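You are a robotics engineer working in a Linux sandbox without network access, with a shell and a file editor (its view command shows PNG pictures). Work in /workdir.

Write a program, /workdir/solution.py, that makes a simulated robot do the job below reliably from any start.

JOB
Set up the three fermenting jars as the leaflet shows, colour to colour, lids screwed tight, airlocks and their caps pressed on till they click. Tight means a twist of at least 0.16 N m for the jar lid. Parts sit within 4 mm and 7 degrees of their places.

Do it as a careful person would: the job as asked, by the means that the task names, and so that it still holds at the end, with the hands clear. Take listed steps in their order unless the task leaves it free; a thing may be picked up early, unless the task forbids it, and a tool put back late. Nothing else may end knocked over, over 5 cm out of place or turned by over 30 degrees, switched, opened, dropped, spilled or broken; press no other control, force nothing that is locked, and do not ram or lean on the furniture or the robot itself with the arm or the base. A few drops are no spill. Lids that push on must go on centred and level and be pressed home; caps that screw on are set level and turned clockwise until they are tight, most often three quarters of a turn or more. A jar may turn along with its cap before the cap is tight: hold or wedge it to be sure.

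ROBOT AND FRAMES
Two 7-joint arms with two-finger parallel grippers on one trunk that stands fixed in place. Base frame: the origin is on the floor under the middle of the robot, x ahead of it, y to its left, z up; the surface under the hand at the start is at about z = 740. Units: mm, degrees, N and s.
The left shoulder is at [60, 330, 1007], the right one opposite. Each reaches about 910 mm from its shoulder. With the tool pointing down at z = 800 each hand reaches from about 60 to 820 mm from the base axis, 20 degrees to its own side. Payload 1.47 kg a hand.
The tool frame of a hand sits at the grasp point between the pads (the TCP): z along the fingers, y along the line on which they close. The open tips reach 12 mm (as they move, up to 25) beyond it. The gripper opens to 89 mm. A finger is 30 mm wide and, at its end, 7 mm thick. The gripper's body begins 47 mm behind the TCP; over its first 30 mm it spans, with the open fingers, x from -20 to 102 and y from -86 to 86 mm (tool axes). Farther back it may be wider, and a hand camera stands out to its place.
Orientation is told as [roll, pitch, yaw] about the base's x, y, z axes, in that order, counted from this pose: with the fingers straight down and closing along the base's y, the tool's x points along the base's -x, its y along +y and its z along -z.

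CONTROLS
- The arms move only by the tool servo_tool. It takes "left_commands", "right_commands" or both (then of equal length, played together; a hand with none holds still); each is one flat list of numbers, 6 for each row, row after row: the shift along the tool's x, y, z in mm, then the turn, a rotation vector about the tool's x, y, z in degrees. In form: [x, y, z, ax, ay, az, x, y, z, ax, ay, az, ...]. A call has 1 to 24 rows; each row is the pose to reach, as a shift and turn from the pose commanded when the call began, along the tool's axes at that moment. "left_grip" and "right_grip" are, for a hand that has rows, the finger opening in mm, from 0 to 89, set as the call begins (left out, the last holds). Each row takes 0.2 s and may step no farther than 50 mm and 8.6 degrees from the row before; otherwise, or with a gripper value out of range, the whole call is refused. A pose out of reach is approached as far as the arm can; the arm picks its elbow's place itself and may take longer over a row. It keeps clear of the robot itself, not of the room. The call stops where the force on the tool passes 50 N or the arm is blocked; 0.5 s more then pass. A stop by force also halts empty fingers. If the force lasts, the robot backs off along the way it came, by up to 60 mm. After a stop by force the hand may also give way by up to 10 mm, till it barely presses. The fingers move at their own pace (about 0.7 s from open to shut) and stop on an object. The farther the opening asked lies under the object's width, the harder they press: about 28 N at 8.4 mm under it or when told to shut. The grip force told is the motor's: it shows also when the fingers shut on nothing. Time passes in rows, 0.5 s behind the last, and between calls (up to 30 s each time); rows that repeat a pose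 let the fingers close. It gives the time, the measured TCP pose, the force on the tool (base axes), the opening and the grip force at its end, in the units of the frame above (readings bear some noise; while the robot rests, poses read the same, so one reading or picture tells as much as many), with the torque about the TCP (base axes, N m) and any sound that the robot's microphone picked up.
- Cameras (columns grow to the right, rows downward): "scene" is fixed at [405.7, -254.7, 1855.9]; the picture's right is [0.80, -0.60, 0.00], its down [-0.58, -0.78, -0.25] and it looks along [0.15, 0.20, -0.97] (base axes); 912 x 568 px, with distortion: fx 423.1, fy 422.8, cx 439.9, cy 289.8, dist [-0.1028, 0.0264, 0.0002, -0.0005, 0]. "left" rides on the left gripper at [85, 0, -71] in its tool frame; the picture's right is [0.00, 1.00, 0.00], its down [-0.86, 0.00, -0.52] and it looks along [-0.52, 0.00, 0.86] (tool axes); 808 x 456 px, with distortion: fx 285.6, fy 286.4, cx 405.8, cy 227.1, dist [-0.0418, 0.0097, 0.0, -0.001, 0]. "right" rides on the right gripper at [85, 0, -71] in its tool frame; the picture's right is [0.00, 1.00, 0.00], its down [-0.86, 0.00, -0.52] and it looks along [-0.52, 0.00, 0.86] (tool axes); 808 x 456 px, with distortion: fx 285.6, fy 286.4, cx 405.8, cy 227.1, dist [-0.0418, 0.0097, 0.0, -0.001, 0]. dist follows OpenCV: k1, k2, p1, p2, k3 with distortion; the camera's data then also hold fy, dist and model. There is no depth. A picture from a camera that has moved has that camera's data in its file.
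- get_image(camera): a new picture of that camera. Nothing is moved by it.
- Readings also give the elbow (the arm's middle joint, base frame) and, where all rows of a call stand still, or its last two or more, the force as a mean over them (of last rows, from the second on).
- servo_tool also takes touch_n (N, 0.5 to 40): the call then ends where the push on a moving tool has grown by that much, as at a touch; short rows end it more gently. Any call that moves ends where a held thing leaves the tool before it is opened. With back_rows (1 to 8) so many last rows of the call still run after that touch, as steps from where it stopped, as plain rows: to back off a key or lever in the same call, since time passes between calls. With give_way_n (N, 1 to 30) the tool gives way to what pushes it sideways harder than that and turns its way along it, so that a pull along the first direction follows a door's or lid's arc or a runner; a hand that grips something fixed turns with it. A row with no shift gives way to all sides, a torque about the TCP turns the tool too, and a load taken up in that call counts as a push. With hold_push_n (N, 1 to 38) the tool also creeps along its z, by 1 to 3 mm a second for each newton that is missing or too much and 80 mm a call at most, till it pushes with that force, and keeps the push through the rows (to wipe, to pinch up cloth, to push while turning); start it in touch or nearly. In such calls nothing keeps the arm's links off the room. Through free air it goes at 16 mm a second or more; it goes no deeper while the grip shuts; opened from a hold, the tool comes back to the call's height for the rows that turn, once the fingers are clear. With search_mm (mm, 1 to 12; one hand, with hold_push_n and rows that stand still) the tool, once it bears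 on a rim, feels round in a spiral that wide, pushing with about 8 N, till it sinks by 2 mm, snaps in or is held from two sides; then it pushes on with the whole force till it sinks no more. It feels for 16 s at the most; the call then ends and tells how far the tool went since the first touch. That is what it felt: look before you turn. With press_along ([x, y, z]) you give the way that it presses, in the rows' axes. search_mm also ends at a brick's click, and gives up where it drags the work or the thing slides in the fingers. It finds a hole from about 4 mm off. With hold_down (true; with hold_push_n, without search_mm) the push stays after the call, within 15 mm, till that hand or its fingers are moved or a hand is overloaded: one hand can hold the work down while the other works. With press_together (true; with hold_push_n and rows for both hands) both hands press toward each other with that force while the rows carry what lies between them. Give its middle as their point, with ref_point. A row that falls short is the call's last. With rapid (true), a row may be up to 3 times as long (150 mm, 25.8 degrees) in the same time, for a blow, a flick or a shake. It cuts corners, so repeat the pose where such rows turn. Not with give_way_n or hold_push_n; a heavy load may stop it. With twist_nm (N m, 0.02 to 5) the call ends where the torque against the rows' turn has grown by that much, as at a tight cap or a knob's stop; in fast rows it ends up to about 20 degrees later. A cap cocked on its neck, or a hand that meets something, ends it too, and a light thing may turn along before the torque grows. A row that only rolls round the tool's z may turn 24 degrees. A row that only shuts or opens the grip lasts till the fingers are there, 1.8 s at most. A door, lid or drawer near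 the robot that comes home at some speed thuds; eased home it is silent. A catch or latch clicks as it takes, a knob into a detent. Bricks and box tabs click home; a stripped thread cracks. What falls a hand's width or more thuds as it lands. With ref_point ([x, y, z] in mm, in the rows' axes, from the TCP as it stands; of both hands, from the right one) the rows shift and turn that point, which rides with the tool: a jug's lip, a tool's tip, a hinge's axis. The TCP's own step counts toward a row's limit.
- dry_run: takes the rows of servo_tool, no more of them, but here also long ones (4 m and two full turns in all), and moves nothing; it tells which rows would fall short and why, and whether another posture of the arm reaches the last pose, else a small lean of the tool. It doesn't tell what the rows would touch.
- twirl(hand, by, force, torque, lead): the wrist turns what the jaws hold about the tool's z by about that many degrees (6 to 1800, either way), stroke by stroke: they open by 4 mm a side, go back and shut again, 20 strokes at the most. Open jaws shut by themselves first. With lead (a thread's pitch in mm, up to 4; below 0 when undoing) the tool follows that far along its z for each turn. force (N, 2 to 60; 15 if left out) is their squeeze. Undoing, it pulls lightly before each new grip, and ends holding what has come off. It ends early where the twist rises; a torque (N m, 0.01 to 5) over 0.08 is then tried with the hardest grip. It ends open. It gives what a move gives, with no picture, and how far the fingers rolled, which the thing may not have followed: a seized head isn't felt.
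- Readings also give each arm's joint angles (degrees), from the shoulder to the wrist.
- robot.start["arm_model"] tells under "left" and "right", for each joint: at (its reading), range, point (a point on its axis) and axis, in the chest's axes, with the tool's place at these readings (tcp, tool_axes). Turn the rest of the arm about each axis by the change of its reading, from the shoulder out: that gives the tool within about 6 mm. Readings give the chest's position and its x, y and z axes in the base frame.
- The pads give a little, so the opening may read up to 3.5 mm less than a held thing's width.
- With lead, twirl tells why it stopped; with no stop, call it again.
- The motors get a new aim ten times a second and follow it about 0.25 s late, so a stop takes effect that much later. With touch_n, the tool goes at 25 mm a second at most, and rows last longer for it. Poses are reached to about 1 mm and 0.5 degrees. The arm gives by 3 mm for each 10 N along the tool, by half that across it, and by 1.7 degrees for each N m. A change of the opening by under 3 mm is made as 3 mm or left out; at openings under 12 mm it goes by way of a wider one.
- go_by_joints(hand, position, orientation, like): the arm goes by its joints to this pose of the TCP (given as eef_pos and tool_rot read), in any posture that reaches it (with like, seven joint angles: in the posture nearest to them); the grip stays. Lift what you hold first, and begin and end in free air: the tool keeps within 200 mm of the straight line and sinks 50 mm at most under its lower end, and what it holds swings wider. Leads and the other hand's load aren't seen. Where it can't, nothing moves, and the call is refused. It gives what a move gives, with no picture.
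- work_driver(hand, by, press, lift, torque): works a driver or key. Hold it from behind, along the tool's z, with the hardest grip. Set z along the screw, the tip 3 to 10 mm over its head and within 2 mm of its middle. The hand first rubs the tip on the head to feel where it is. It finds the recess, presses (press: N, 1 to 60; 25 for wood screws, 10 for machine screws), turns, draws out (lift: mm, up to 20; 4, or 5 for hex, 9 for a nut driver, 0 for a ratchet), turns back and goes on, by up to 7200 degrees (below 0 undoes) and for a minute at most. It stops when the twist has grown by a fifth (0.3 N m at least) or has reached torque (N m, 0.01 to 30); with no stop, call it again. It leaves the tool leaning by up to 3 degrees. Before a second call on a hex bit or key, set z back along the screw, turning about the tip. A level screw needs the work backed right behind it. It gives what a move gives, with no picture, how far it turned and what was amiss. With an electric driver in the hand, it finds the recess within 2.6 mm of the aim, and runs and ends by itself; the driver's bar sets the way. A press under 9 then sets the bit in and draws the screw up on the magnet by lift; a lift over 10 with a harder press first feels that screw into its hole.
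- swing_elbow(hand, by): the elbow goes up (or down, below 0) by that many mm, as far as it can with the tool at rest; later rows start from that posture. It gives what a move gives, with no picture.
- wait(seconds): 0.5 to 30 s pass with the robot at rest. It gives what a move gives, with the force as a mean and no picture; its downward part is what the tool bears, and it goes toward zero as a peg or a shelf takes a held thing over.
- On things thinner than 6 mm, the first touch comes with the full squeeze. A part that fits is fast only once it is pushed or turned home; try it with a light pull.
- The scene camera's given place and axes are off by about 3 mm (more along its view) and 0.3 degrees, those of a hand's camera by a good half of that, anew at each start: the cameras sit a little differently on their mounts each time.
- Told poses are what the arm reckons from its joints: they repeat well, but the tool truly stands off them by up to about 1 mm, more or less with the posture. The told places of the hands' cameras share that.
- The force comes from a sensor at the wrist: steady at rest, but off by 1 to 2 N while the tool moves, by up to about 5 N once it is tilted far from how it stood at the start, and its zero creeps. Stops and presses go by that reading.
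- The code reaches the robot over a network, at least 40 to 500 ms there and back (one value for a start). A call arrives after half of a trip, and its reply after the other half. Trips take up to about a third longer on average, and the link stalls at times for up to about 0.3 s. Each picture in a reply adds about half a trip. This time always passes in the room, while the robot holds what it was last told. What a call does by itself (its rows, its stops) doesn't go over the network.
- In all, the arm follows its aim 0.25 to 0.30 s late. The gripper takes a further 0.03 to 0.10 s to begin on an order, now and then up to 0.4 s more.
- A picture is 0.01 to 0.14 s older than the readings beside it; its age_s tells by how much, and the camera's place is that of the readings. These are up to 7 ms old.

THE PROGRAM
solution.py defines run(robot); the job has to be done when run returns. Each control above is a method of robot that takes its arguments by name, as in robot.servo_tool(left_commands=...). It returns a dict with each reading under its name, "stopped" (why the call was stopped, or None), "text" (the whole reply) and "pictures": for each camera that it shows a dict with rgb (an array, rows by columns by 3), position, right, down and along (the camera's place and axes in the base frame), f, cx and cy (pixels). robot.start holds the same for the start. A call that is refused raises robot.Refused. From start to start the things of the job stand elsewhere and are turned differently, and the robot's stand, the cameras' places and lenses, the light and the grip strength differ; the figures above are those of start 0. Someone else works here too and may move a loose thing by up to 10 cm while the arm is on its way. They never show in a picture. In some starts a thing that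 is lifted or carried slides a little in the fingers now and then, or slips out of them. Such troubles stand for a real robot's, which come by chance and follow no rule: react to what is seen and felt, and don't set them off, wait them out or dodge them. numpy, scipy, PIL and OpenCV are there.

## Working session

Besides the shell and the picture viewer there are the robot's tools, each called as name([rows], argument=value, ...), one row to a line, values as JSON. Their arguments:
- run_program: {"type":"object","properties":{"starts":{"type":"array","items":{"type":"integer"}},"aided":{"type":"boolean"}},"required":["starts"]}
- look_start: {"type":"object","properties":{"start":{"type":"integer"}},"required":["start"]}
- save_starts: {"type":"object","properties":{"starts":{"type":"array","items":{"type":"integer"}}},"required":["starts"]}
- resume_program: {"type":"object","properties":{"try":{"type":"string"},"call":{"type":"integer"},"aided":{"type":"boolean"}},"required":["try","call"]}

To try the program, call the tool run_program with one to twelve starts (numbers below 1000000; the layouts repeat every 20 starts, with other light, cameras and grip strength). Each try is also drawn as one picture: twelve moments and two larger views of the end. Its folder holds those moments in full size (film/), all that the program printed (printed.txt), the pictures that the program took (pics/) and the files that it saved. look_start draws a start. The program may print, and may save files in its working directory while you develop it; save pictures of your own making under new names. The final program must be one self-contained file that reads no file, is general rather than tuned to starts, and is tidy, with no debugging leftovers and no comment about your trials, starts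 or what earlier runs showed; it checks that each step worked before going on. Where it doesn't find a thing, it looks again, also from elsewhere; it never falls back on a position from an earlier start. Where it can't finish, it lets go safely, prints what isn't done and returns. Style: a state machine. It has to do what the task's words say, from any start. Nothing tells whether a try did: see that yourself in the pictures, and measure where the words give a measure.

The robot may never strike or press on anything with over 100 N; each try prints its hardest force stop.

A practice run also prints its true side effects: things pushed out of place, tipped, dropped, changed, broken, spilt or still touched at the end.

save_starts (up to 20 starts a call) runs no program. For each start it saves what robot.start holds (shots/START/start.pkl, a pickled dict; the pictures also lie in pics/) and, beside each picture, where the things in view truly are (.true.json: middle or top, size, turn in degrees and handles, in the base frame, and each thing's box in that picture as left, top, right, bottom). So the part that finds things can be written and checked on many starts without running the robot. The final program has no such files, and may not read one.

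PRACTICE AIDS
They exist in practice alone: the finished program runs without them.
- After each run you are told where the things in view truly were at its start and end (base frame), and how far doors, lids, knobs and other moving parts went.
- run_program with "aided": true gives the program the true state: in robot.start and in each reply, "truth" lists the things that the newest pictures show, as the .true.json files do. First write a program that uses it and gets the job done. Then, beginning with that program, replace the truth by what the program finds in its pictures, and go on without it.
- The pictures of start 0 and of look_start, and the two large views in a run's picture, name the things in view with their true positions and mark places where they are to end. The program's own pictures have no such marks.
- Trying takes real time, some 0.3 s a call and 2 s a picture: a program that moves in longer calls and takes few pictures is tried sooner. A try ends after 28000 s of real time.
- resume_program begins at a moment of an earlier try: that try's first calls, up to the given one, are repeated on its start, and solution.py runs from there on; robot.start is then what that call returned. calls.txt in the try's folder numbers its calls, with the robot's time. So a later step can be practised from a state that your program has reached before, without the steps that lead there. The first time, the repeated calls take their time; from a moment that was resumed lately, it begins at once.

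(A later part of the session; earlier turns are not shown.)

View /workdir/pics/a.png

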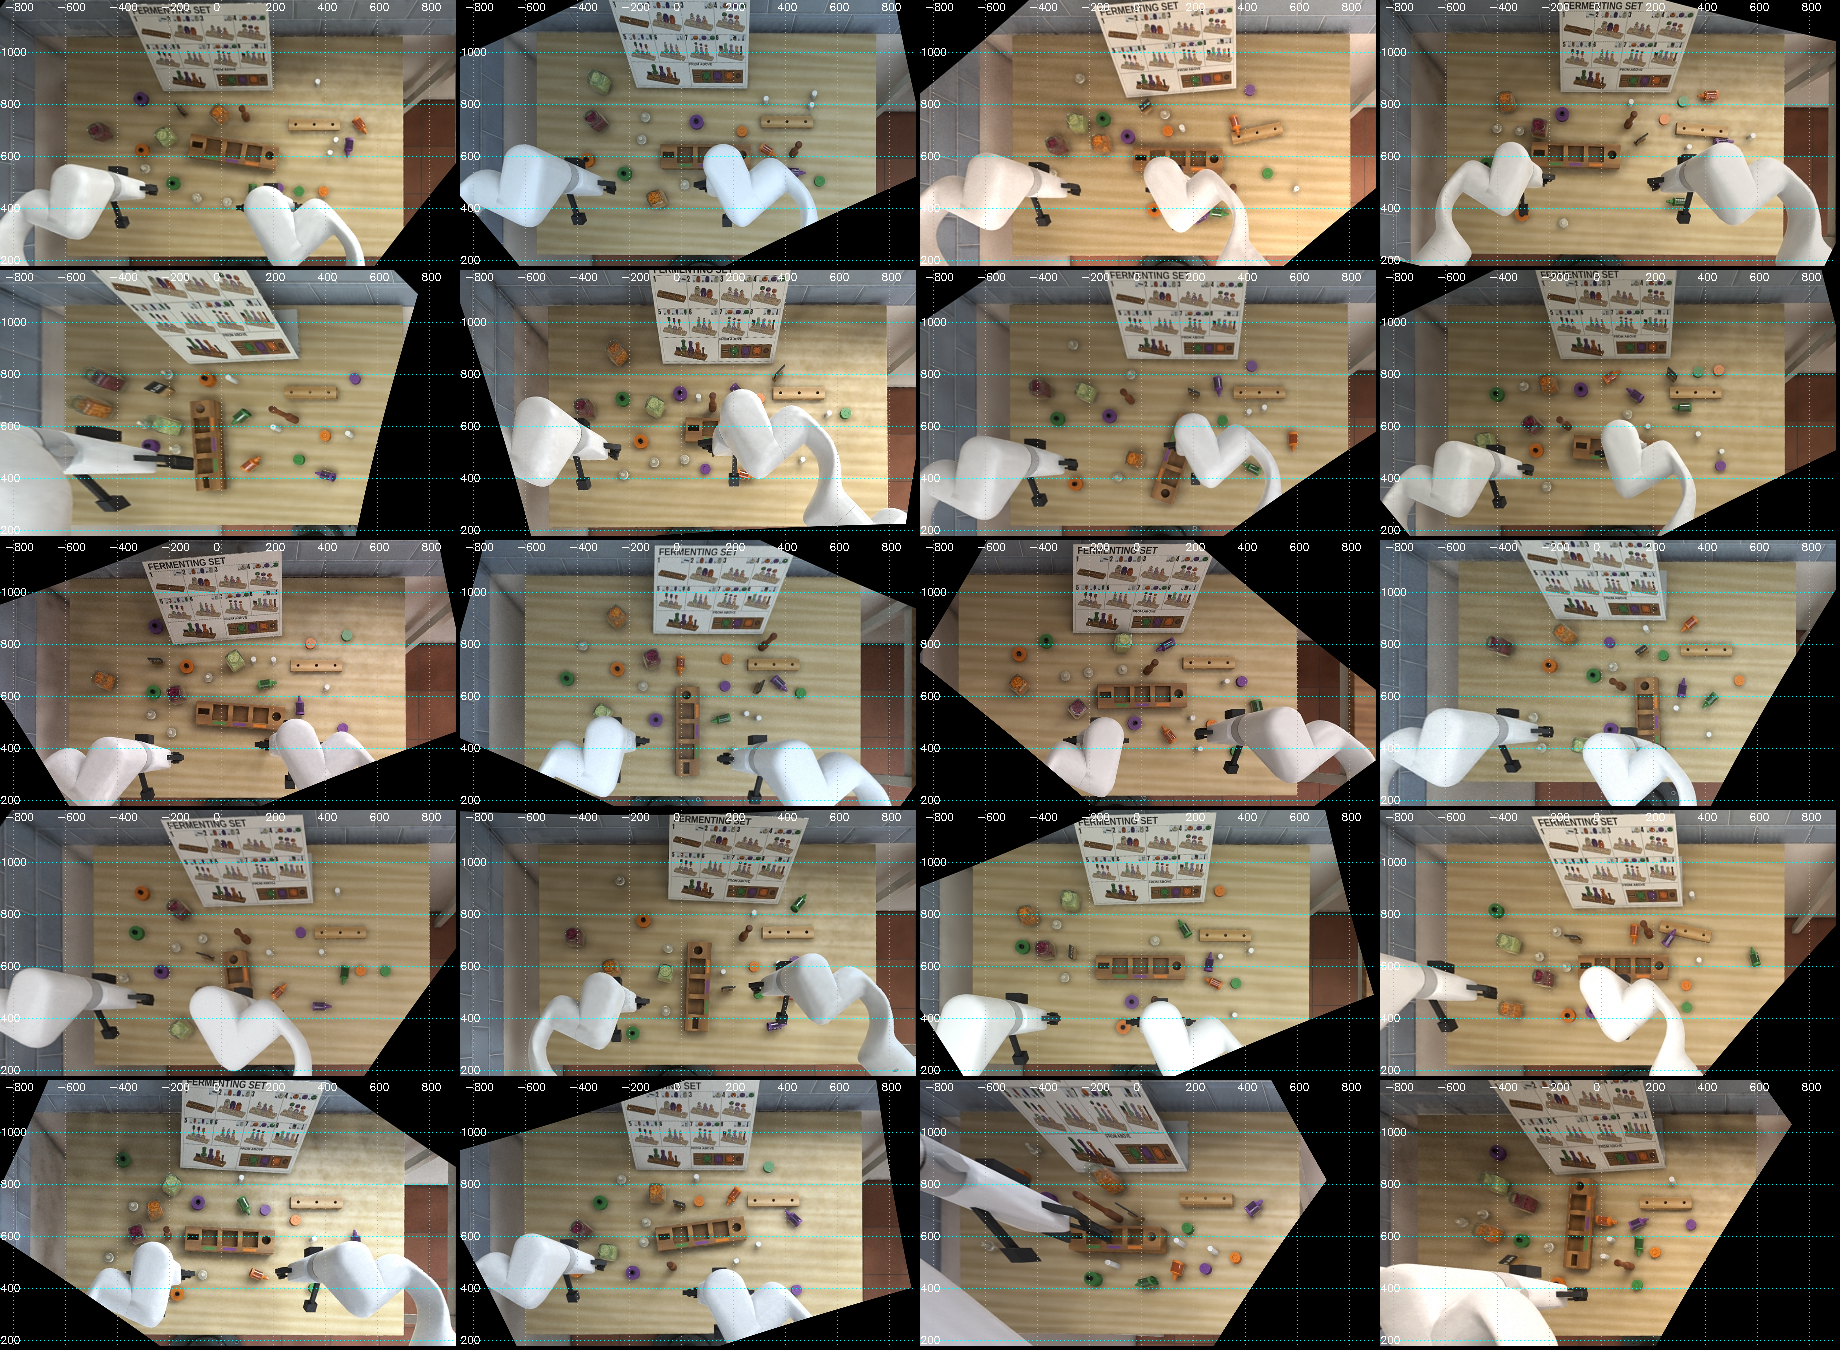

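```bash
cd /workdir; mkdir -p src; cat > src/a_base.py <<'E'
"""Sets up three fermenting jars as the leaflet shows.

The job is a state machine (class Job). It surveys the table with the hand cameras, calibrates
them on what it has found, and works through the leaflet: jars, weights, lids, airlock cups,
bells, caps, slate and tamper. Each part is looked at, picked, checked in the hand, fitted and
checked in its place. Parts that no single grip can take to their place are first set down nearer.

Units are mm, degrees and N. Poses are 4 x 4 matrices in the base frame.
"""
import itertools
from collections import namedtuple

import cv2
import numpy as np
from scipy.spatial.transform import Rotation

TABLE = 740.0
UP = np.array([0.0, 0.0, 1.0])
TOOL_DOWN = np.diag([-1.0, 1.0, -1.0])


class Trouble(Exception):
    """A step did not go as planned."""


# ---------------------------------------------------------------- geometry

def turn(vector):
    return Rotation.from_rotvec(np.asarray(vector, float), degrees=True).as_matrix()


def turn_vector(matrix):
    return Rotation.from_matrix(matrix).as_rotvec(degrees=True)


def pose(place=(0, 0, 0), axes=None):
    result = np.eye(4)
    result[:3, 3] = place
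    if axes is not None:
        result[:3, :3] = axes
    return result


def upright(place, yaw=0.0):
    return pose(place, turn(UP * yaw))


def inverse(frame):
    return pose(-frame[:3, :3].T @ frame[:3, 3], frame[:3, :3].T)


def apply(frame, points):
    return np.asarray(points, float) @ frame[:3, :3].T + frame[:3, 3]


def shifted(frame, by):
    return pose(frame[:3, 3] + by, frame[:3, :3])


def nudged(frame, step):
    """The frame after a shift and a turn (six numbers) along its own axes."""
    return frame @ pose(step[:3], turn(step[3:]))


def step_between(start, end):
    change = inverse(start) @ end
    return np.r_[change[:3, 3], turn_vector(change[:3, :3])]


def norm(vectors):
    return np.linalg.norm(vectors, axis=-1)


def unit(vectors):
    return vectors / np.maximum(norm(vectors), 1e-9)[..., None]


def wrap(angle, period=360.0):
    return (angle + period / 2) % period - period / 2


def heading(vector):
    return np.degrees(np.arctan2(vector[..., 1], vector[..., 0]))


def towards(angle):
    return np.array([np.cos(np.radians(angle)), np.sin(np.radians(angle)), 0.0])


def angle_between(first, second):
    return np.degrees(np.arccos(np.clip(np.sum(unit(first) * unit(second), -1), -1, 1)))


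def swing(start, end):
    """The smallest turn that takes one direction to another, as a rotation vector."""
    return unit(np.cross(start, end)) * angle_between(start, end)


def tool_axes(yaw, lean=(0, 0, 0)):
    return turn(lean) @ turn(UP * yaw) @ TOOL_DOWN


def yaw_and_lean(axes):
    lean = swing(-UP, axes[:, 2])
    return heading(-(turn(-lean) @ axes)[:, 0]), lean
E
cat > dev/arm0.py <<'E'
class Arm:
    def __init__(self, robot, side):
        self.robot, self.side = robot, side
        self.sign = 1 if side == "left" else -1
        self.shoulder = np.array([60.0, 330.0 * self.sign, 1007.0])
        self.read(robot.start)
        self.aim = self.at
    def read(self, reply):
        side = self.side
        axes = Rotation.from_euler("xyz", reply[side + "_tool_rot"], degrees=True).as_matrix()
        self.at = pose(reply[side + "_eef_pos"], axes @ TOOL_DOWN)
        self.joints = reply[side + "_joint angles"]; self.opening=reply[side+"_opening"]; self.reply=reply
    def bearing(self, f):
        return heading(f[:3, 3] - 247 * f[:3, 2] - self.shoulder)
    def move(self, goal):
        y0,l0=yaw_and_lean(self.aim[:3,:3]); y1,l1=yaw_and_lean(goal[:3,:3])
        j=self.sign*self.joints[6]; b0,b1=self.bearing(self.aim),self.bearing(goal)
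        dy=wrap(y1-b1-180)+b1-(j+wrap(y0-b0-180-j))-b0
        d=goal[:3,3]-self.aim[:3,3]
        n=int(max(1,np.ceil(norm(d)/45),np.ceil(np.hypot(dy,norm(l1-l0))/8.3)))
        P=[pose(self.aim[:3,3]+d*u,tool_axes(y0+dy*u,l0+(l1-l0)*u)) for u in np.arange(1,n+1)/n]
        while P:
            c,P=P[:20],P[20:]
            rows=[step_between(self.aim,q) for q in c+[c[-1]]*(0 if P else 2)]
            r=self.robot.servo_tool(**{self.side+'_commands':np.concatenate(rows).tolist()})
            self.read(r); self.aim=c[-1]
            if r['stopped'] or norm(self.at[:3,3]-self.aim[:3,3])>5:
                print('MISS',self.side,goal[:3,3],self.at[:3,3],r['text'][-300:]); self.aim=self.at; break
shots=[]
def shot(a,tag):
    p=a.robot.get_image(camera=a.side)['pictures'][a.side]
    shots.append(dict(tag=tag,side=a.side,opening=a.opening,at=a.at,pic=dict(p),joints=a.joints,elbow=a.reply[a.side+'_elbow']))
def run(robot):
    import pickle
    L,R=Arm(robot,'left'),Arm(robot,'right')
    for a in (L,R): shots.append(dict(tag='start',side=a.side,opening=a.opening,at=a.at,pic=dict(robot.start['pictures'][a.side])))
    st=[t for t in robot.start['truth'] if t['name']=='jar stand'][0]
    def park(a): a.move(pose([330,380*a.sign,1000],tool_axes(180)))
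    park(R)
    for a in (L,R):
        s=a.sign
        for x,y,yaw in ((680,330 if s>0 else 430,90),(620,80,90),(600,50,270),(680,330 if s>0 else 450,270),(450,250 if s>0 else 330,180)):
            a.move(pose([x,y*s,1000],tool_axes(yaw*s))); shot(a,'survey')
        c=np.array(st['centre'],float); c[2]=900
        d=c-a.shoulder; d[2]=0
        if norm(d)>660: c=c-unit(d)*(norm(d)-660)
        a.move(shifted(pose(c,tool_axes(180)),[0,0,60]))
        b=heading(d)
        for psi in (-120,0,120):
            a.move(pose(c,tool_axes(b+180+psi))); shot(a,'close')
        a.move(shifted(a.aim,[0,0,60])); park(a)
    pickle.dump(dict(shots=shots,truth=robot.start['truth']),open('shots.pkl','wb'))
E
cat src/a_base.py dev/arm0.py > solution.py
```

```text
(no output)
```

run_program(starts=[0,1,2,3,4,5,6,7,8,9], aided=true)

```text
start 0: the program ran to its end; ended at 85 s after 42 calls; force stops 0; side effects: none; picture: runs/010_start0/film.png
truly, at the start (base frame, mm): jar stand middle [620.0, -50.0, 755.0], turned -99.0 degrees; cabbage jar middle [674.0, 202.0, 778.0], turned 33.0 degrees; pickling weight middle [445.0, 96.0, 752.0], turned 11.0 degrees; airlock bell middle [882.0, -367.0, 755.0], turned -69.0 degrees; beetroot jar middle [691.0, 446.0, 778.0], turned -64.0 degrees; pickling weight middle [430.0, -23.0, 752.0], turned 109.0 degrees; airlock bell middle [616.0, -413.0, 755.0], turned -128.0 degrees; carrot jar middle [758.0, -1.0, 778.0], turned -42.0 degrees; pickling weight middle [558.0, 293.0, 752.0], turned -50.0 degrees; airlock bell middle [664.0, -436.0, 755.0], turned 3.0 degrees; wooden tamper middle [753.0, -96.0, 799.0], turned -30.0 degrees; date slate middle [775.0, 145.0, 770.0], turned 38.0 degrees; jar lid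 middle [502.0, 183.0, 751.0], turned -68.0 degrees; airlock cup middle [462.0, -120.0, 757.0], turned 176.0 degrees; airlock cap middle [471.0, -298.0, 746.0], turned 0.0 degrees; jar lid middle [825.0, 307.0, 751.0], turned 68.0 degrees
truly, at the end (base frame, mm): jar stand middle [620.0, -50.0, 755.0], turned -99.0 degrees; cabbage jar middle [674.0, 202.0, 778.0], turned 33.0 degrees; pickling weight middle [445.0, 96.0, 752.0], turned 11.0 degrees; airlock bell middle [882.0, -367.0, 755.0], turned -69.0 degrees; beetroot jar middle [691.0, 446.0, 778.0], turned -64.0 degrees; pickling weight middle [430.0, -23.0, 752.0], turned 109.0 degrees; airlock bell middle [616.0, -413.0, 755.0], turned -128.0 degrees; carrot jar middle [758.0, -1.0, 778.0], turned -42.0 degrees; pickling weight middle [558.0, 293.0, 752.0], turned -50.0 degrees; airlock bell middle [664.0, -436.0, 755.0], turned 3.0 degrees; wooden tamper middle [753.0, -96.0, 799.0], turned -30.0 degrees; date slate middle [775.0, 145.0, 770.0], turned 38.0 degrees; jar lid middle [502.0, 183.0, 751.0], turned -68.0 degrees; airlock cup middle [462.0, -120.0, 757.0], turned 176.0 degrees; airlock cap middle [471.0, -298.0, 746.0], turned 0.0 degrees; jar lid middle [825.0, 307.0, 751.0], turned 68.0 degrees

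start 1: the program ran to its end; ended at 98 s after 42 calls; force stops 0; side effects: none; picture: runs/010_start1/film.png
truly, at the start (base frame, mm): jar stand middle [590.0, -100.0, 755.0], turned -90.0 degrees; cabbage jar middle [861.0, 293.0, 778.0], turned -110.0 degrees; pickling weight middle [743.0, 131.0, 752.0], turned -48.0 degrees; airlock bell middle [805.0, -324.0, 755.0], turned 45.0 degrees; beetroot jar middle [718.0, 305.0, 778.0], turned -52.0 degrees; pickling weight middle [487.0, -19.0, 752.0], turned 151.0 degrees; airlock bell middle [783.0, -495.0, 755.0], turned 142.0 degrees; carrot jar middle [429.0, 80.0, 778.0], turned -157.0 degrees; pickling weight middle [658.0, 145.0, 752.0], turned -124.0 degrees; airlock bell middle [825.0, -505.0, 755.0], turned -137.0 degrees; wooden tamper middle [607.0, -430.0, 799.0], turned 144.0 degrees; date slate middle [492.0, -92.0, 770.0], turned -74.0 degrees; jar lid middle [528.0, 209.0, 751.0], turned -76.0 degrees; airlock cup middle [406.0, -284.0, 757.0], turned -105.0 degrees; airlock cap middle [502.0, -531.0, 746.0], turned 172.0 degrees; jar lid middle [724.0, -63.0, 751.0], turned -49.0 degrees
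truly, at the end (base frame, mm): jar stand middle [590.0, -100.0, 755.0], turned -90.0 degrees; cabbage jar middle [861.0, 293.0, 778.0], turned -110.0 degrees; pickling weight middle [743.0, 131.0, 752.0], turned -48.0 degrees; airlock bell middle [805.0, -324.0, 755.0], turned 45.0 degrees; beetroot jar middle [718.0, 305.0, 778.0], turned -52.0 degrees; pickling weight middle [487.0, -19.0, 752.0], turned 151.0 degrees; airlock bell middle [783.0, -495.0, 755.0], turned 142.0 degrees; carrot jar middle [429.0, 80.0, 778.0], turned -157.0 degrees; pickling weight middle [658.0, 145.0, 752.0], turned -124.0 degrees; airlock bell middle [825.0, -505.0, 755.0], turned -137.0 degrees; wooden tamper middle [607.0, -430.0, 799.0], turned 144.0 degrees; date slate middle [492.0, -92.0, 770.0], turned -74.0 degrees; jar lid middle [528.0, 209.0, 751.0], turned -76.0 degrees; airlock cup middle [406.0, -284.0, 757.0], turned -105.0 degrees; airlock cap middle [502.0, -531.0, 746.0], turned 172.0 degrees; jar lid middle [724.0, -63.0, 751.0], turned -49.0 degrees

start 2: the program ran to its end; ended at 93 s after 42 calls; force stops 0; side effects: none; picture: runs/010_start2/film.png
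truly, at the start (base frame, mm): jar stand middle [581.0, -142.0, 755.0], turned -91.0 degrees; cabbage jar middle [716.0, 230.0, 778.0], turned -1.0 degrees; pickling weight middle [759.0, -90.0, 752.0], turned -83.0 degrees; airlock bell middle [473.0, -585.0, 755.0], turned 157.0 degrees; beetroot jar middle [631.0, 306.0, 778.0], turned -159.0 degrees; pickling weight middle [533.0, 342.0, 752.0], turned 145.0 degrees; airlock bell middle [490.0, -214.0, 755.0], turned 138.0 degrees; carrot jar middle [640.0, 142.0, 778.0], turned 5.0 degrees; pickling weight middle [897.0, 235.0, 752.0], turned -1.0 degrees; airlock bell middle [703.0, -157.0, 755.0], turned 10.0 degrees; wooden tamper middle [465.0, -347.0, 799.0], turned 83.0 degrees; date slate middle [780.0, -23.0, 770.0], turned -50.0 degrees; jar lid middle [740.0, 144.0, 751.0], turned 57.0 degrees; airlock cup middle [381.0, -299.0, 757.0], turned -98.0 degrees; airlock cap middle [533.0, -481.0, 746.0], turned -143.0 degrees; jar lid middle [673.0, 51.0, 751.0], turned -177.0 degrees
truly, at the end (base frame, mm): jar stand middle [581.0, -142.0, 755.0], turned -91.0 degrees; cabbage jar middle [716.0, 230.0, 778.0], turned -1.0 degrees; pickling weight middle [759.0, -90.0, 752.0], turned -83.0 degrees; airlock bell middle [473.0, -585.0, 755.0], turned 157.0 degrees; beetroot jar middle [631.0, 306.0, 778.0], turned -159.0 degrees; pickling weight middle [533.0, 342.0, 752.0], turned 145.0 degrees; airlock bell middle [490.0, -214.0, 755.0], turned 138.0 degrees; carrot jar middle [640.0, 142.0, 778.0], turned 5.0 degrees; pickling weight middle [897.0, 235.0, 752.0], turned -1.0 degrees; airlock bell middle [703.0, -157.0, 755.0], turned 10.0 degrees; wooden tamper middle [465.0, -347.0, 799.0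], turned 83.0 degrees; date slate middle [780.0, -23.0, 770.0], turned -50.0 degrees; jar lid middle [740.0, 144.0, 751.0], turned 57.0 degrees; airlock cup middle [381.0, -299.0, 757.0], turned -98.0 degrees; airlock cap middle [533.0, -481.0, 746.0], turned -143.0 degrees; jar lid middle [673.0, 51.0, 751.0], turned -177.0 degrees
MISS left [ 330.  380. 1000.] [352.8 329.  994.3] orearm leant on something, up to 37 N
chest position: [0.2, -0.1, 1007.1]
chest axes: [[1.0, 0.0001, -0.0001], [-0.0001, 1.0, 0.0003], [0.0001, -0.0003, 1.0]]
stops so far: 1
stopped in row 14 (left hand): the arm was blocked (forearm on something outside); the commanded pose is now the measured one

start 3: the program ran to its end; ended at 86 s after 42 calls; force stops 0; side effects: none; picture: runs/010_start3/film.png
truly, at the start (base frame, mm): jar stand middle [595.0, 102.0, 755.0], turned -91.0 degrees; cabbage jar middle [590.0, 363.0, 778.0], turned 169.0 degrees; pickling weight middle [341.0, 147.0, 752.0], turned 16.0 degrees; airlock bell middle [796.0, -105.0, 755.0], turned 119.0 degrees; beetroot jar middle [693.0, 238.0, 778.0], turned -99.0 degrees; pickling weight middle [701.0, 404.0, 752.0], turned 75.0 degrees; airlock bell middle [671.0, -562.0, 755.0], turned 164.0 degrees; carrot jar middle [792.0, 361.0, 778.0], turned 8.0 degrees; pickling weight middle [692.0, 317.0, 752.0], turned 178.0 degrees; airlock bell middle [628.0, -323.0, 755.0], turned -136.0 degrees; wooden tamper middle [717.0, -97.0, 799.0], turned -8.0 degrees; date slate middle [655.0, -142.0, 770.0], turned -55.0 degrees; jar lid middle [561.0, 440.0, 751.0], turned -180.0 degrees; airlock cup middle [423.0, -279.0, 757.0], turned 88.0 degrees; airlock cap middle [806.0, -307.0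, 746.0], turned -97.0 degrees; jar lid middle [755.0, 154.0, 751.0], turned 12.0 degrees
truly, at the end (base frame, mm): jar stand middle [595.0, 102.0, 755.0], turned -91.0 degrees; cabbage jar middle [590.0, 363.0, 778.0], turned 169.0 degrees; pickling weight middle [341.0, 147.0, 752.0], turned 16.0 degrees; airlock bell middle [796.0, -105.0, 755.0], turned 119.0 degrees; beetroot jar middle [693.0, 238.0, 778.0], turned -99.0 degrees; pickling weight middle [701.0, 404.0, 752.0], turned 75.0 degrees; airlock bell middle [671.0, -562.0, 755.0], turned 164.0 degrees; carrot jar middle [792.0, 361.0, 778.0], turned 8.0 degrees; pickling weight middle [692.0, 317.0, 752.0], turned 178.0 degrees; airlock bell middle [628.0, -323.0, 755.0], turned -136.0 degrees; wooden tamper middle [717.0, -97.0, 799.0], turned -8.0 degrees; date slate middle [655.0, -142.0, 770.0], turned -55.0 degrees; jar lid middle [561.0, 440.0, 751.0], turned -180.0 degrees; airlock cup middle [423.0, -279.0, 757.0], turned 88.0 degrees; airlock cap middle [806.0, -307.0, 746.0], turned -97.0 degrees; jar lid middle [755.0, 154.0, 751.0], turned 12.0 degrees

start 4: the program ran to its end; ended at 81 s after 42 calls; force stops 0; side effects: none; picture: runs/010_start4/film.png
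truly, at the start (base frame, mm): jar stand middle [521.0, 27.0, 755.0], turned 4.0 degrees; cabbage jar middle [593.0, 169.0, 778.0], turned 70.0 degrees; pickling weight middle [510.0, 158.0, 752.0], turned -56.0 degrees; airlock bell middle [566.0, -503.0, 755.0], turned -63.0 degrees; beetroot jar middle [763.0, 389.0, 778.0], turned 143.0 degrees; pickling weight middle [606.0, 278.0, 752.0], turned -79.0 degrees; airlock bell middle [589.0, -226.0, 755.0], turned 153.0 degrees; carrot jar middle [662.0, 436.0, 778.0], turned 146.0 degrees; pickling weight middle [796.0, 190.0, 752.0], turned -166.0 degrees; airlock bell middle [774.0, -60.0, 755.0], turned -162.0 degrees; wooden tamper middle [624.0, -289.0, 799.0], turned -63.0 degrees; date slate middle [730.0, 191.0, 770.0], turned 125.0 degrees; jar lid middle [450.0, 375.0, 751.0], turned -114.0 degrees; airlock cup middle [626.0, -90.0, 757.0], turned 129.0 degrees; airlock cap middle [470.0, -307.0, 746.0], turned -44.0 degrees; jar lid middle [521.0, 255.0, 751.0], turned 90.0 degrees
truly, at the end (base frame, mm): jar stand middle [521.0, 27.0, 755.0], turned 4.0 degrees; cabbage jar middle [593.0, 169.0, 778.0], turned 70.0 degrees; pickling weight middle [510.0, 158.0, 752.0], turned -56.0 degrees; airlock bell middle [566.0, -503.0, 755.0], turned -63.0 degrees; beetroot jar middle [763.0, 389.0, 778.0], turned 143.0 degrees; pickling weight middle [606.0, 278.0, 752.0], turned -79.0 degrees; airlock bell middle [589.0, -226.0, 755.0], turned 153.0 degrees; carrot jar middle [662.0, 436.0, 778.0], turned 146.0 degrees; pickling weight middle [796.0, 190.0, 752.0], turned -166.0 degrees; airlock bell middle [774.0, -60.0, 755.0], turned -162.0 degrees; wooden tamper middle [624.0, -289.0, 799.0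], turned -63.0 degrees; date slate middle [730.0, 191.0, 770.0], turned 125.0 degrees; jar lid middle [450.0, 375.0, 751.0], turned -114.0 degrees; airlock cup middle [626.0, -90.0, 757.0], turned 129.0 degrees; airlock cap middle [470.0, -307.0, 746.0], turned -44.0 degrees; jar lid middle [521.0, 255.0, 751.0], turned 90.0 degrees

start 5: the program ran to its end; ended at 88 s after 42 calls; force stops 0; side effects: none; picture: runs/010_start5/film.png
truly, at the start (base frame, mm): jar stand middle [579.0, -193.0, 755.0], turned -92.0 degrees; cabbage jar middle [667.0, 85.0, 778.0], turned -118.0 degrees; pickling weight middle [466.0, 95.0, 752.0], turned 117.0 degrees; airlock bell middle [708.0, -74.0, 755.0], turned 18.0 degrees; beetroot jar middle [660.0, 346.0, 778.0], turned -85.0 degrees; pickling weight middle [476.0, -20.0, 752.0], turned 78.0 degrees; airlock bell middle [643.0, -563.0, 755.0], turned -162.0 degrees; carrot jar middle [865.0, 225.0, 778.0], turned -133.0 degrees; pickling weight middle [418.0, 211.0, 752.0], turned -29.0 degrees; airlock bell middle [471.0, -464.0, 755.0], turned -93.0 degrees; wooden tamper middle [672.0, -128.0, 799.0], turned -96.0 degrees; date slate middle [791.0, -375.0, 770.0], turned -44.0 degrees; jar lid middle [706.0, 212.0, 751.0], turned 168.0 degrees; airlock cup middle [507.0, -566.0, 757.0], turned -112.0 degrees; airlock cap middle [650.0, -634.0, 746.0], turned -133.0 degrees; jar lid middle [726.0, -5.0, 751.0], turned 163.0 degrees
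truly, at the end (base frame, mm): jar stand middle [579.0, -193.0, 755.0], turned -92.0 degrees; cabbage jar middle [667.0, 85.0, 778.0], turned -118.0 degrees; pickling weight middle [466.0, 95.0, 752.0], turned 117.0 degrees; airlock bell middle [708.0, -74.0, 755.0], turned 18.0 degrees; beetroot jar middle [660.0, 346.0, 778.0], turned -85.0 degrees; pickling weight middle [476.0, -20.0, 752.0], turned 78.0 degrees; airlock bell middle [643.0, -563.0, 755.0], turned -162.0 degrees; carrot jar middle [865.0, 225.0, 778.0], turned -133.0 degrees; pickling weight middle [418.0, 211.0, 752.0], turned -29.0 degrees; airlock bell middle [471.0, -464.0, 755.0], turned -93.0 degrees; wooden tamper middle [672.0, -128.0, 799.0], turned -96.0 degrees; date slate middle [791.0, -375.0, 770.0], turned -44.0 degrees; jar lid middle [706.0, 212.0, 751.0], turned 168.0 degrees; airlock cup middle [507.0, -566.0, 757.0], turned -112.0 degrees; airlock cap middle [650.0, -634.0, 746.0], turned -133.0 degrees; jar lid middle [726.0, -5.0, 751.0], turned 163.0 degrees
MISS left [ 330.  380. 1000.] [347.6 328.4 995.9]  to 76 N
chest position: [-0.1, -0.0, 1007.1]
chest axes: [[1.0, 0.0, 0.0], [0.0, 1.0, 0.0], [0.0, 0.0, 1.0]]
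hardest press of base, trunk or arm so far: 75 N
stops so far: 1
stopped in row 14 (left hand): the arm was blocked (forearm on something outside); the commanded pose is now the measured one

start 6: the program ran to its end; ended at 95 s after 43 calls; force stops 0; side effects: none; picture: runs/010_start6/film.png
truly, at the start (base frame, mm): jar stand middle [475.0, -140.0, 755.0], turned 161.0 degrees; cabbage jar middle [721.0, 193.0, 778.0], turned -113.0 degrees; pickling weight middle [797.0, 33.0, 752.0], turned -17.0 degrees; airlock bell middle [666.0, -472.0, 755.0], turned -42.0 degrees; beetroot jar middle [733.0, 361.0, 778.0], turned 91.0 degrees; pickling weight middle [910.0, 251.0, 752.0], turned -175.0 degrees; airlock bell middle [650.0, -414.0, 755.0], turned 60.0 degrees; carrot jar middle [470.0, 10.0, 778.0], turned 72.0 degrees; pickling weight middle [407.0, 83.0, 752.0], turned -176.0 degrees; airlock bell middle [466.0, -302.0, 755.0], turned 160.0 degrees; wooden tamper middle [699.0, 33.0, 799.0], turned 129.0 degrees; date slate middle [718.0, -209.0, 770.0], turned -112.0 degrees; jar lid middle [628.0, 311.0, 751.0], turned 15.0 degrees; airlock cup middle [440.0, -423.0, 757.0], turned 63.0 degrees; airlock cap middle [621.0, -317.0, 746.0], turned 163.0 degrees; jar lid middle [638.0, 113.0, 751.0], turned 13.0 degrees
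truly, at the end (base frame, mm): jar stand middle [475.0, -140.0, 755.0], turned 161.0 degrees; cabbage jar middle [721.0, 193.0, 778.0], turned -113.0 degrees; pickling weight middle [797.0, 33.0, 752.0], turned -17.0 degrees; airlock bell middle [666.0, -472.0, 755.0], turned -42.0 degrees; beetroot jar middle [733.0, 361.0, 778.0], turned 91.0 degrees; pickling weight middle [910.0, 251.0, 752.0], turned -175.0 degrees; airlock bell middle [650.0, -414.0, 755.0], turned 60.0 degrees; carrot jar middle [470.0, 10.0, 778.0], turned 72.0 degrees; pickling weight middle [407.0, 83.0, 752.0], turned -176.0 degrees; airlock bell middle [466.0, -302.0, 755.0], turned 160.0 degrees; wooden tamper middle [699.0, 33.0, 799.0], turned 129.0 degrees; date slate middle [718.0, -209.0, 770.0], turned -112.0 degrees; jar lid middle [628.0, 311.0, 751.0], turned 15.0 degrees; airlock cup middle [440.0, -423.0, 757.0], turned 63.0 degrees; airlock cap middle [621.0, -317.0, 746.0], turned 163.0 degrees; jar lid middle [638.0, 113.0, 751.0], turned 13.0 degrees
MISS left [ 330.  380. 1000.] [348.5 315.  995.1] N
chest position: [0.1, -0.0, 1007.1]
chest axes: [[1.0, 0.0, -0.0001], [0.0, 1.0, 0.0], [0.0001, 0.0, 1.0]]
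hardest press of base, trunk or arm so far: 101 N
stops so far: 1
stopped in row 13 (left hand): the arm was blocked (forearm on something outside); the commanded pose is now the measured one

start 7: the program ran to its end; ended at 95 s after 42 calls; force stops 0; side effects: none; picture: runs/010_start7/film.png
truly, at the start (base frame, mm): jar stand middle [507.0, -60.0, 755.0], turned -94.0 degrees; cabbage jar middle [538.0, 434.0, 778.0], turned -78.0 degrees; pickling weight middle [645.0, -96.0, 752.0], turned -77.0 degrees; airlock bell middle [565.0, -362.0, 755.0], turned -140.0 degrees; beetroot jar middle [598.0, 258.0, 778.0], turned 133.0 degrees; pickling weight middle [755.0, 302.0, 752.0], turned -55.0 degrees; airlock bell middle [594.0, -174.0, 755.0], turned -6.0 degrees; carrot jar middle [751.0, 199.0, 778.0], turned -79.0 degrees; pickling weight middle [368.0, 215.0, 752.0], turned -143.0 degrees; airlock bell middle [500.0, -451.0, 755.0], turned -147.0 degrees; wooden tamper middle [599.0, 133.0, 799.0], turned -90.0 degrees; date slate middle [787.0, -265.0, 770.0], turned 48.0 degrees; jar lid middle [722.0, 404.0, 751.0], turned -109.0 degrees; airlock cup middle [667.0, -302.0, 757.0], turned 91.0 degrees; airlock cap middle [805.0, -366.0, 746.0], turned 170.0 degrees; jar lid middle [739.0, 81.0, 751.0], turned -149.0 degrees
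truly, at the end (base frame, mm): jar stand middle [507.0, -60.0, 755.0], turned -94.0 degrees; cabbage jar middle [538.0, 434.0, 778.0], turned -78.0 degrees; pickling weight middle [645.0, -96.0, 752.0], turned -77.0 degrees; airlock bell middle [565.0, -362.0, 755.0], turned -140.0 degrees; beetroot jar middle [598.0, 258.0, 778.0], turned 133.0 degrees; pickling weight middle [755.0, 302.0, 752.0], turned -55.0 degrees; airlock bell middle [594.0, -174.0, 755.0], turned -6.0 degrees; carrot jar middle [751.0, 199.0, 778.0], turned -79.0 degrees; pickling weight middle [368.0, 215.0, 752.0], turned -143.0 degrees; airlock bell middle [500.0, -451.0, 755.0], turned -147.0 degrees; wooden tamper middle [599.0, 133.0, 799.0], turned -90.0 degrees; date slate middle [787.0, -265.0, 770.0], turned 48.0 degrees; jar lid middle [722.0, 404.0, 751.0], turned -109.0 degrees; airlock cup middle [667.0, -302.0, 757.0], turned 91.0 degrees; airlock cap middle [805.0, -366.0, 746.0], turned 170.0 degrees; jar lid middle [739.0, 81.0, 751.0], turned -149.0 degrees

start 8: the program ran to its end; ended at 91 s after 42 calls; force stops 0; side effects: none; picture: runs/010_start8/film.png
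truly, at the start (base frame, mm): jar stand middle [533.0, -67.0, 755.0], turned -94.0 degrees; cabbage jar middle [738.0, -47.0, 778.0], turned 35.0 degrees; pickling weight middle [681.0, 57.0, 752.0], turned -29.0 degrees; airlock bell middle [744.0, -191.0, 755.0], turned -54.0 degrees; beetroot jar middle [610.0, 171.0, 778.0], turned -69.0 degrees; pickling weight middle [539.0, 278.0, 752.0], turned 57.0 degrees; airlock bell middle [745.0, -115.0, 755.0], turned 156.0 degrees; carrot jar middle [664.0, 447.0, 778.0], turned -20.0 degrees; pickling weight middle [470.0, 198.0, 752.0], turned -139.0 degrees; airlock bell middle [640.0, -392.0, 755.0], turned -151.0 degrees; wooden tamper middle [431.0, -169.0, 799.0], turned 116.0 degrees; date slate middle [737.0, 249.0, 770.0], turned -91.0 degrees; jar lid middle [625.0, 267.0, 751.0], turned -112.0 degrees; airlock cup middle [655.0, -170.0, 757.0], turned -81.0 degrees; airlock cap middle [841.0, -472.0, 746.0], turned -99.0 degrees; jar lid middle [876.0, 260.0, 751.0], turned 167.0 degrees
truly, at the end (base frame, mm): jar stand middle [533.0, -67.0, 755.0], turned -94.0 degrees; cabbage jar middle [738.0, -47.0, 778.0], turned 35.0 degrees; pickling weight middle [681.0, 57.0, 752.0], turned -29.0 degrees; airlock bell middle [744.0, -191.0, 755.0], turned -54.0 degrees; beetroot jar middle [610.0, 171.0, 778.0], turned -69.0 degrees; pickling weight middle [539.0, 278.0, 752.0], turned 57.0 degrees; airlock bell middle [745.0, -115.0, 755.0], turned 156.0 degrees; carrot jar middle [664.0, 447.0, 778.0], turned -20.0 degrees; pickling weight middle [470.0, 198.0, 752.0], turned -139.0 degrees; airlock bell middle [640.0, -392.0, 755.0], turned -151.0 degrees; wooden tamper middle [431.0, -169.0,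 799.0], turned 116.0 degrees; date slate middle [737.0, 249.0, 770.0], turned -91.0 degrees; jar lid middle [625.0, 267.0, 751.0], turned -112.0 degrees; airlock cup middle [655.0, -170.0, 757.0], turned -81.0 degrees; airlock cap middle [841.0, -472.0, 746.0], turned -99.0 degrees; jar lid middle [876.0, 260.0, 751.0], turned 167.0 degrees

start 9: the program ran to its end; ended at 95 s after 42 calls; force stops 0; side effects: none; picture: runs/010_start9/film.png
truly, at the start (base frame, mm): jar stand middle [468.0, -25.0, 755.0], turned 0.0 degrees; cabbage jar middle [534.0, 293.0, 778.0], turned 144.0 degrees; pickling weight middle [795.0, 375.0, 752.0], turned -159.0 degrees; airlock bell middle [396.0, -206.0, 755.0], turned 42.0 degrees; beetroot jar middle [737.0, 110.0, 778.0], turned -70.0 degrees; pickling weight middle [642.0, 145.0, 752.0], turned 139.0 degrees; airlock bell middle [535.0, -247.0, 755.0], turned 105.0 degrees; carrot jar middle [894.0, 243.0, 778.0], turned -42.0 degrees; pickling weight middle [400.0, 350.0, 752.0], turned -27.0 degrees; airlock bell middle [519.0, -293.0, 755.0], turned -54.0 degrees; wooden tamper middle [794.0, -314.0, 799.0], turned -39.0 degrees; date slate middle [634.0, -294.0, 770.0], turned -21.0 degrees; jar lid middle [668.0, 434.0, 751.0], turned -34.0 degrees; airlock cup middle [514.0, -149.0, 757.0], turned 104.0 degrees; airlock cap middle [617.0, -462.0, 746.0], turned 22.0 degrees; jar lid middle [512.0, 94.0, 751.0], turned -105.0 degrees
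truly, at the end (base frame, mm): jar stand middle [468.0, -25.0, 755.0], turned 0.0 degrees; cabbage jar middle [534.0, 293.0, 778.0], turned 144.0 degrees; pickling weight middle [795.0, 375.0, 752.0], turned -159.0 degrees; airlock bell middle [396.0, -206.0, 755.0], turned 42.0 degrees; beetroot jar middle [737.0, 110.0, 778.0], turned -70.0 degrees; pickling weight middle [642.0, 145.0, 752.0], turned 139.0 degrees; airlock bell middle [535.0, -247.0, 755.0], turned 105.0 degrees; carrot jar middle [894.0, 243.0, 778.0], turned -42.0 degrees; pickling weight middle [400.0, 350.0, 752.0], turned -27.0 degrees; airlock bell middle [519.0, -293.0, 755.0], turned -54.0 degrees; wooden tamper middle [794.0, -314.0, 799.0], turned -39.0 degrees; date slate middle [634.0, -294.0, 770.0], turned -21.0 degrees; jar lid middle [668.0, 434.0, 751.0], turned -34.0 degrees; airlock cup middle [514.0, -149.0, 757.0], turned 104.0 degrees; airlock cap middle [617.0, -462.0, 746.0], turned 22.0 degrees; jar lid middle [512.0, 94.0, 751.0], turned -105.0 degrees
```

```bash
cd /workdir; cat runs/01[0-9]_start*/printed.txt | cut -c1-400 | head; ls runs; du -sh runs; df -h . | tail -1
```

```text
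MISS left [ 330.  380. 1000.] [352.8 329.  994.3] orearm leant on something, up to 37 N
chest position: [0.2, -0.1, 1007.1]
chest axes: [[1.0, 0.0001, -0.0001], [-0.0001, 1.0, 0.0003], [0.0001, -0.0003, 1.0]]
stops so far: 1
stopped in row 14 (left hand): the arm was blocked (forearm on something outside); the commanded pose is now the measured one
MISS left [ 330.  380. 1000.] [347.6 328.4 995.9]  to 76 N
chest position: [-0.1, -0.0, 1007.1]
chest axes: [[1.0, 0.0, 0.0], [0.0, 1.0, 0.0], [0.0, 0.0, 1.0]]
hardest press of base, trunk or arm so far: 75 N
stops so far: 1
002_start5
003_start5
004_start0
005_start0
006_start0
007_start0
008_start0
009_start0
010_start0
010_start1
010_start2
010_start3
010_start4
010_start5
010_start6
010_start7
010_start8
010_start9
524M	runs
/dev/vda        252G  2.0G   80G   3% /
```

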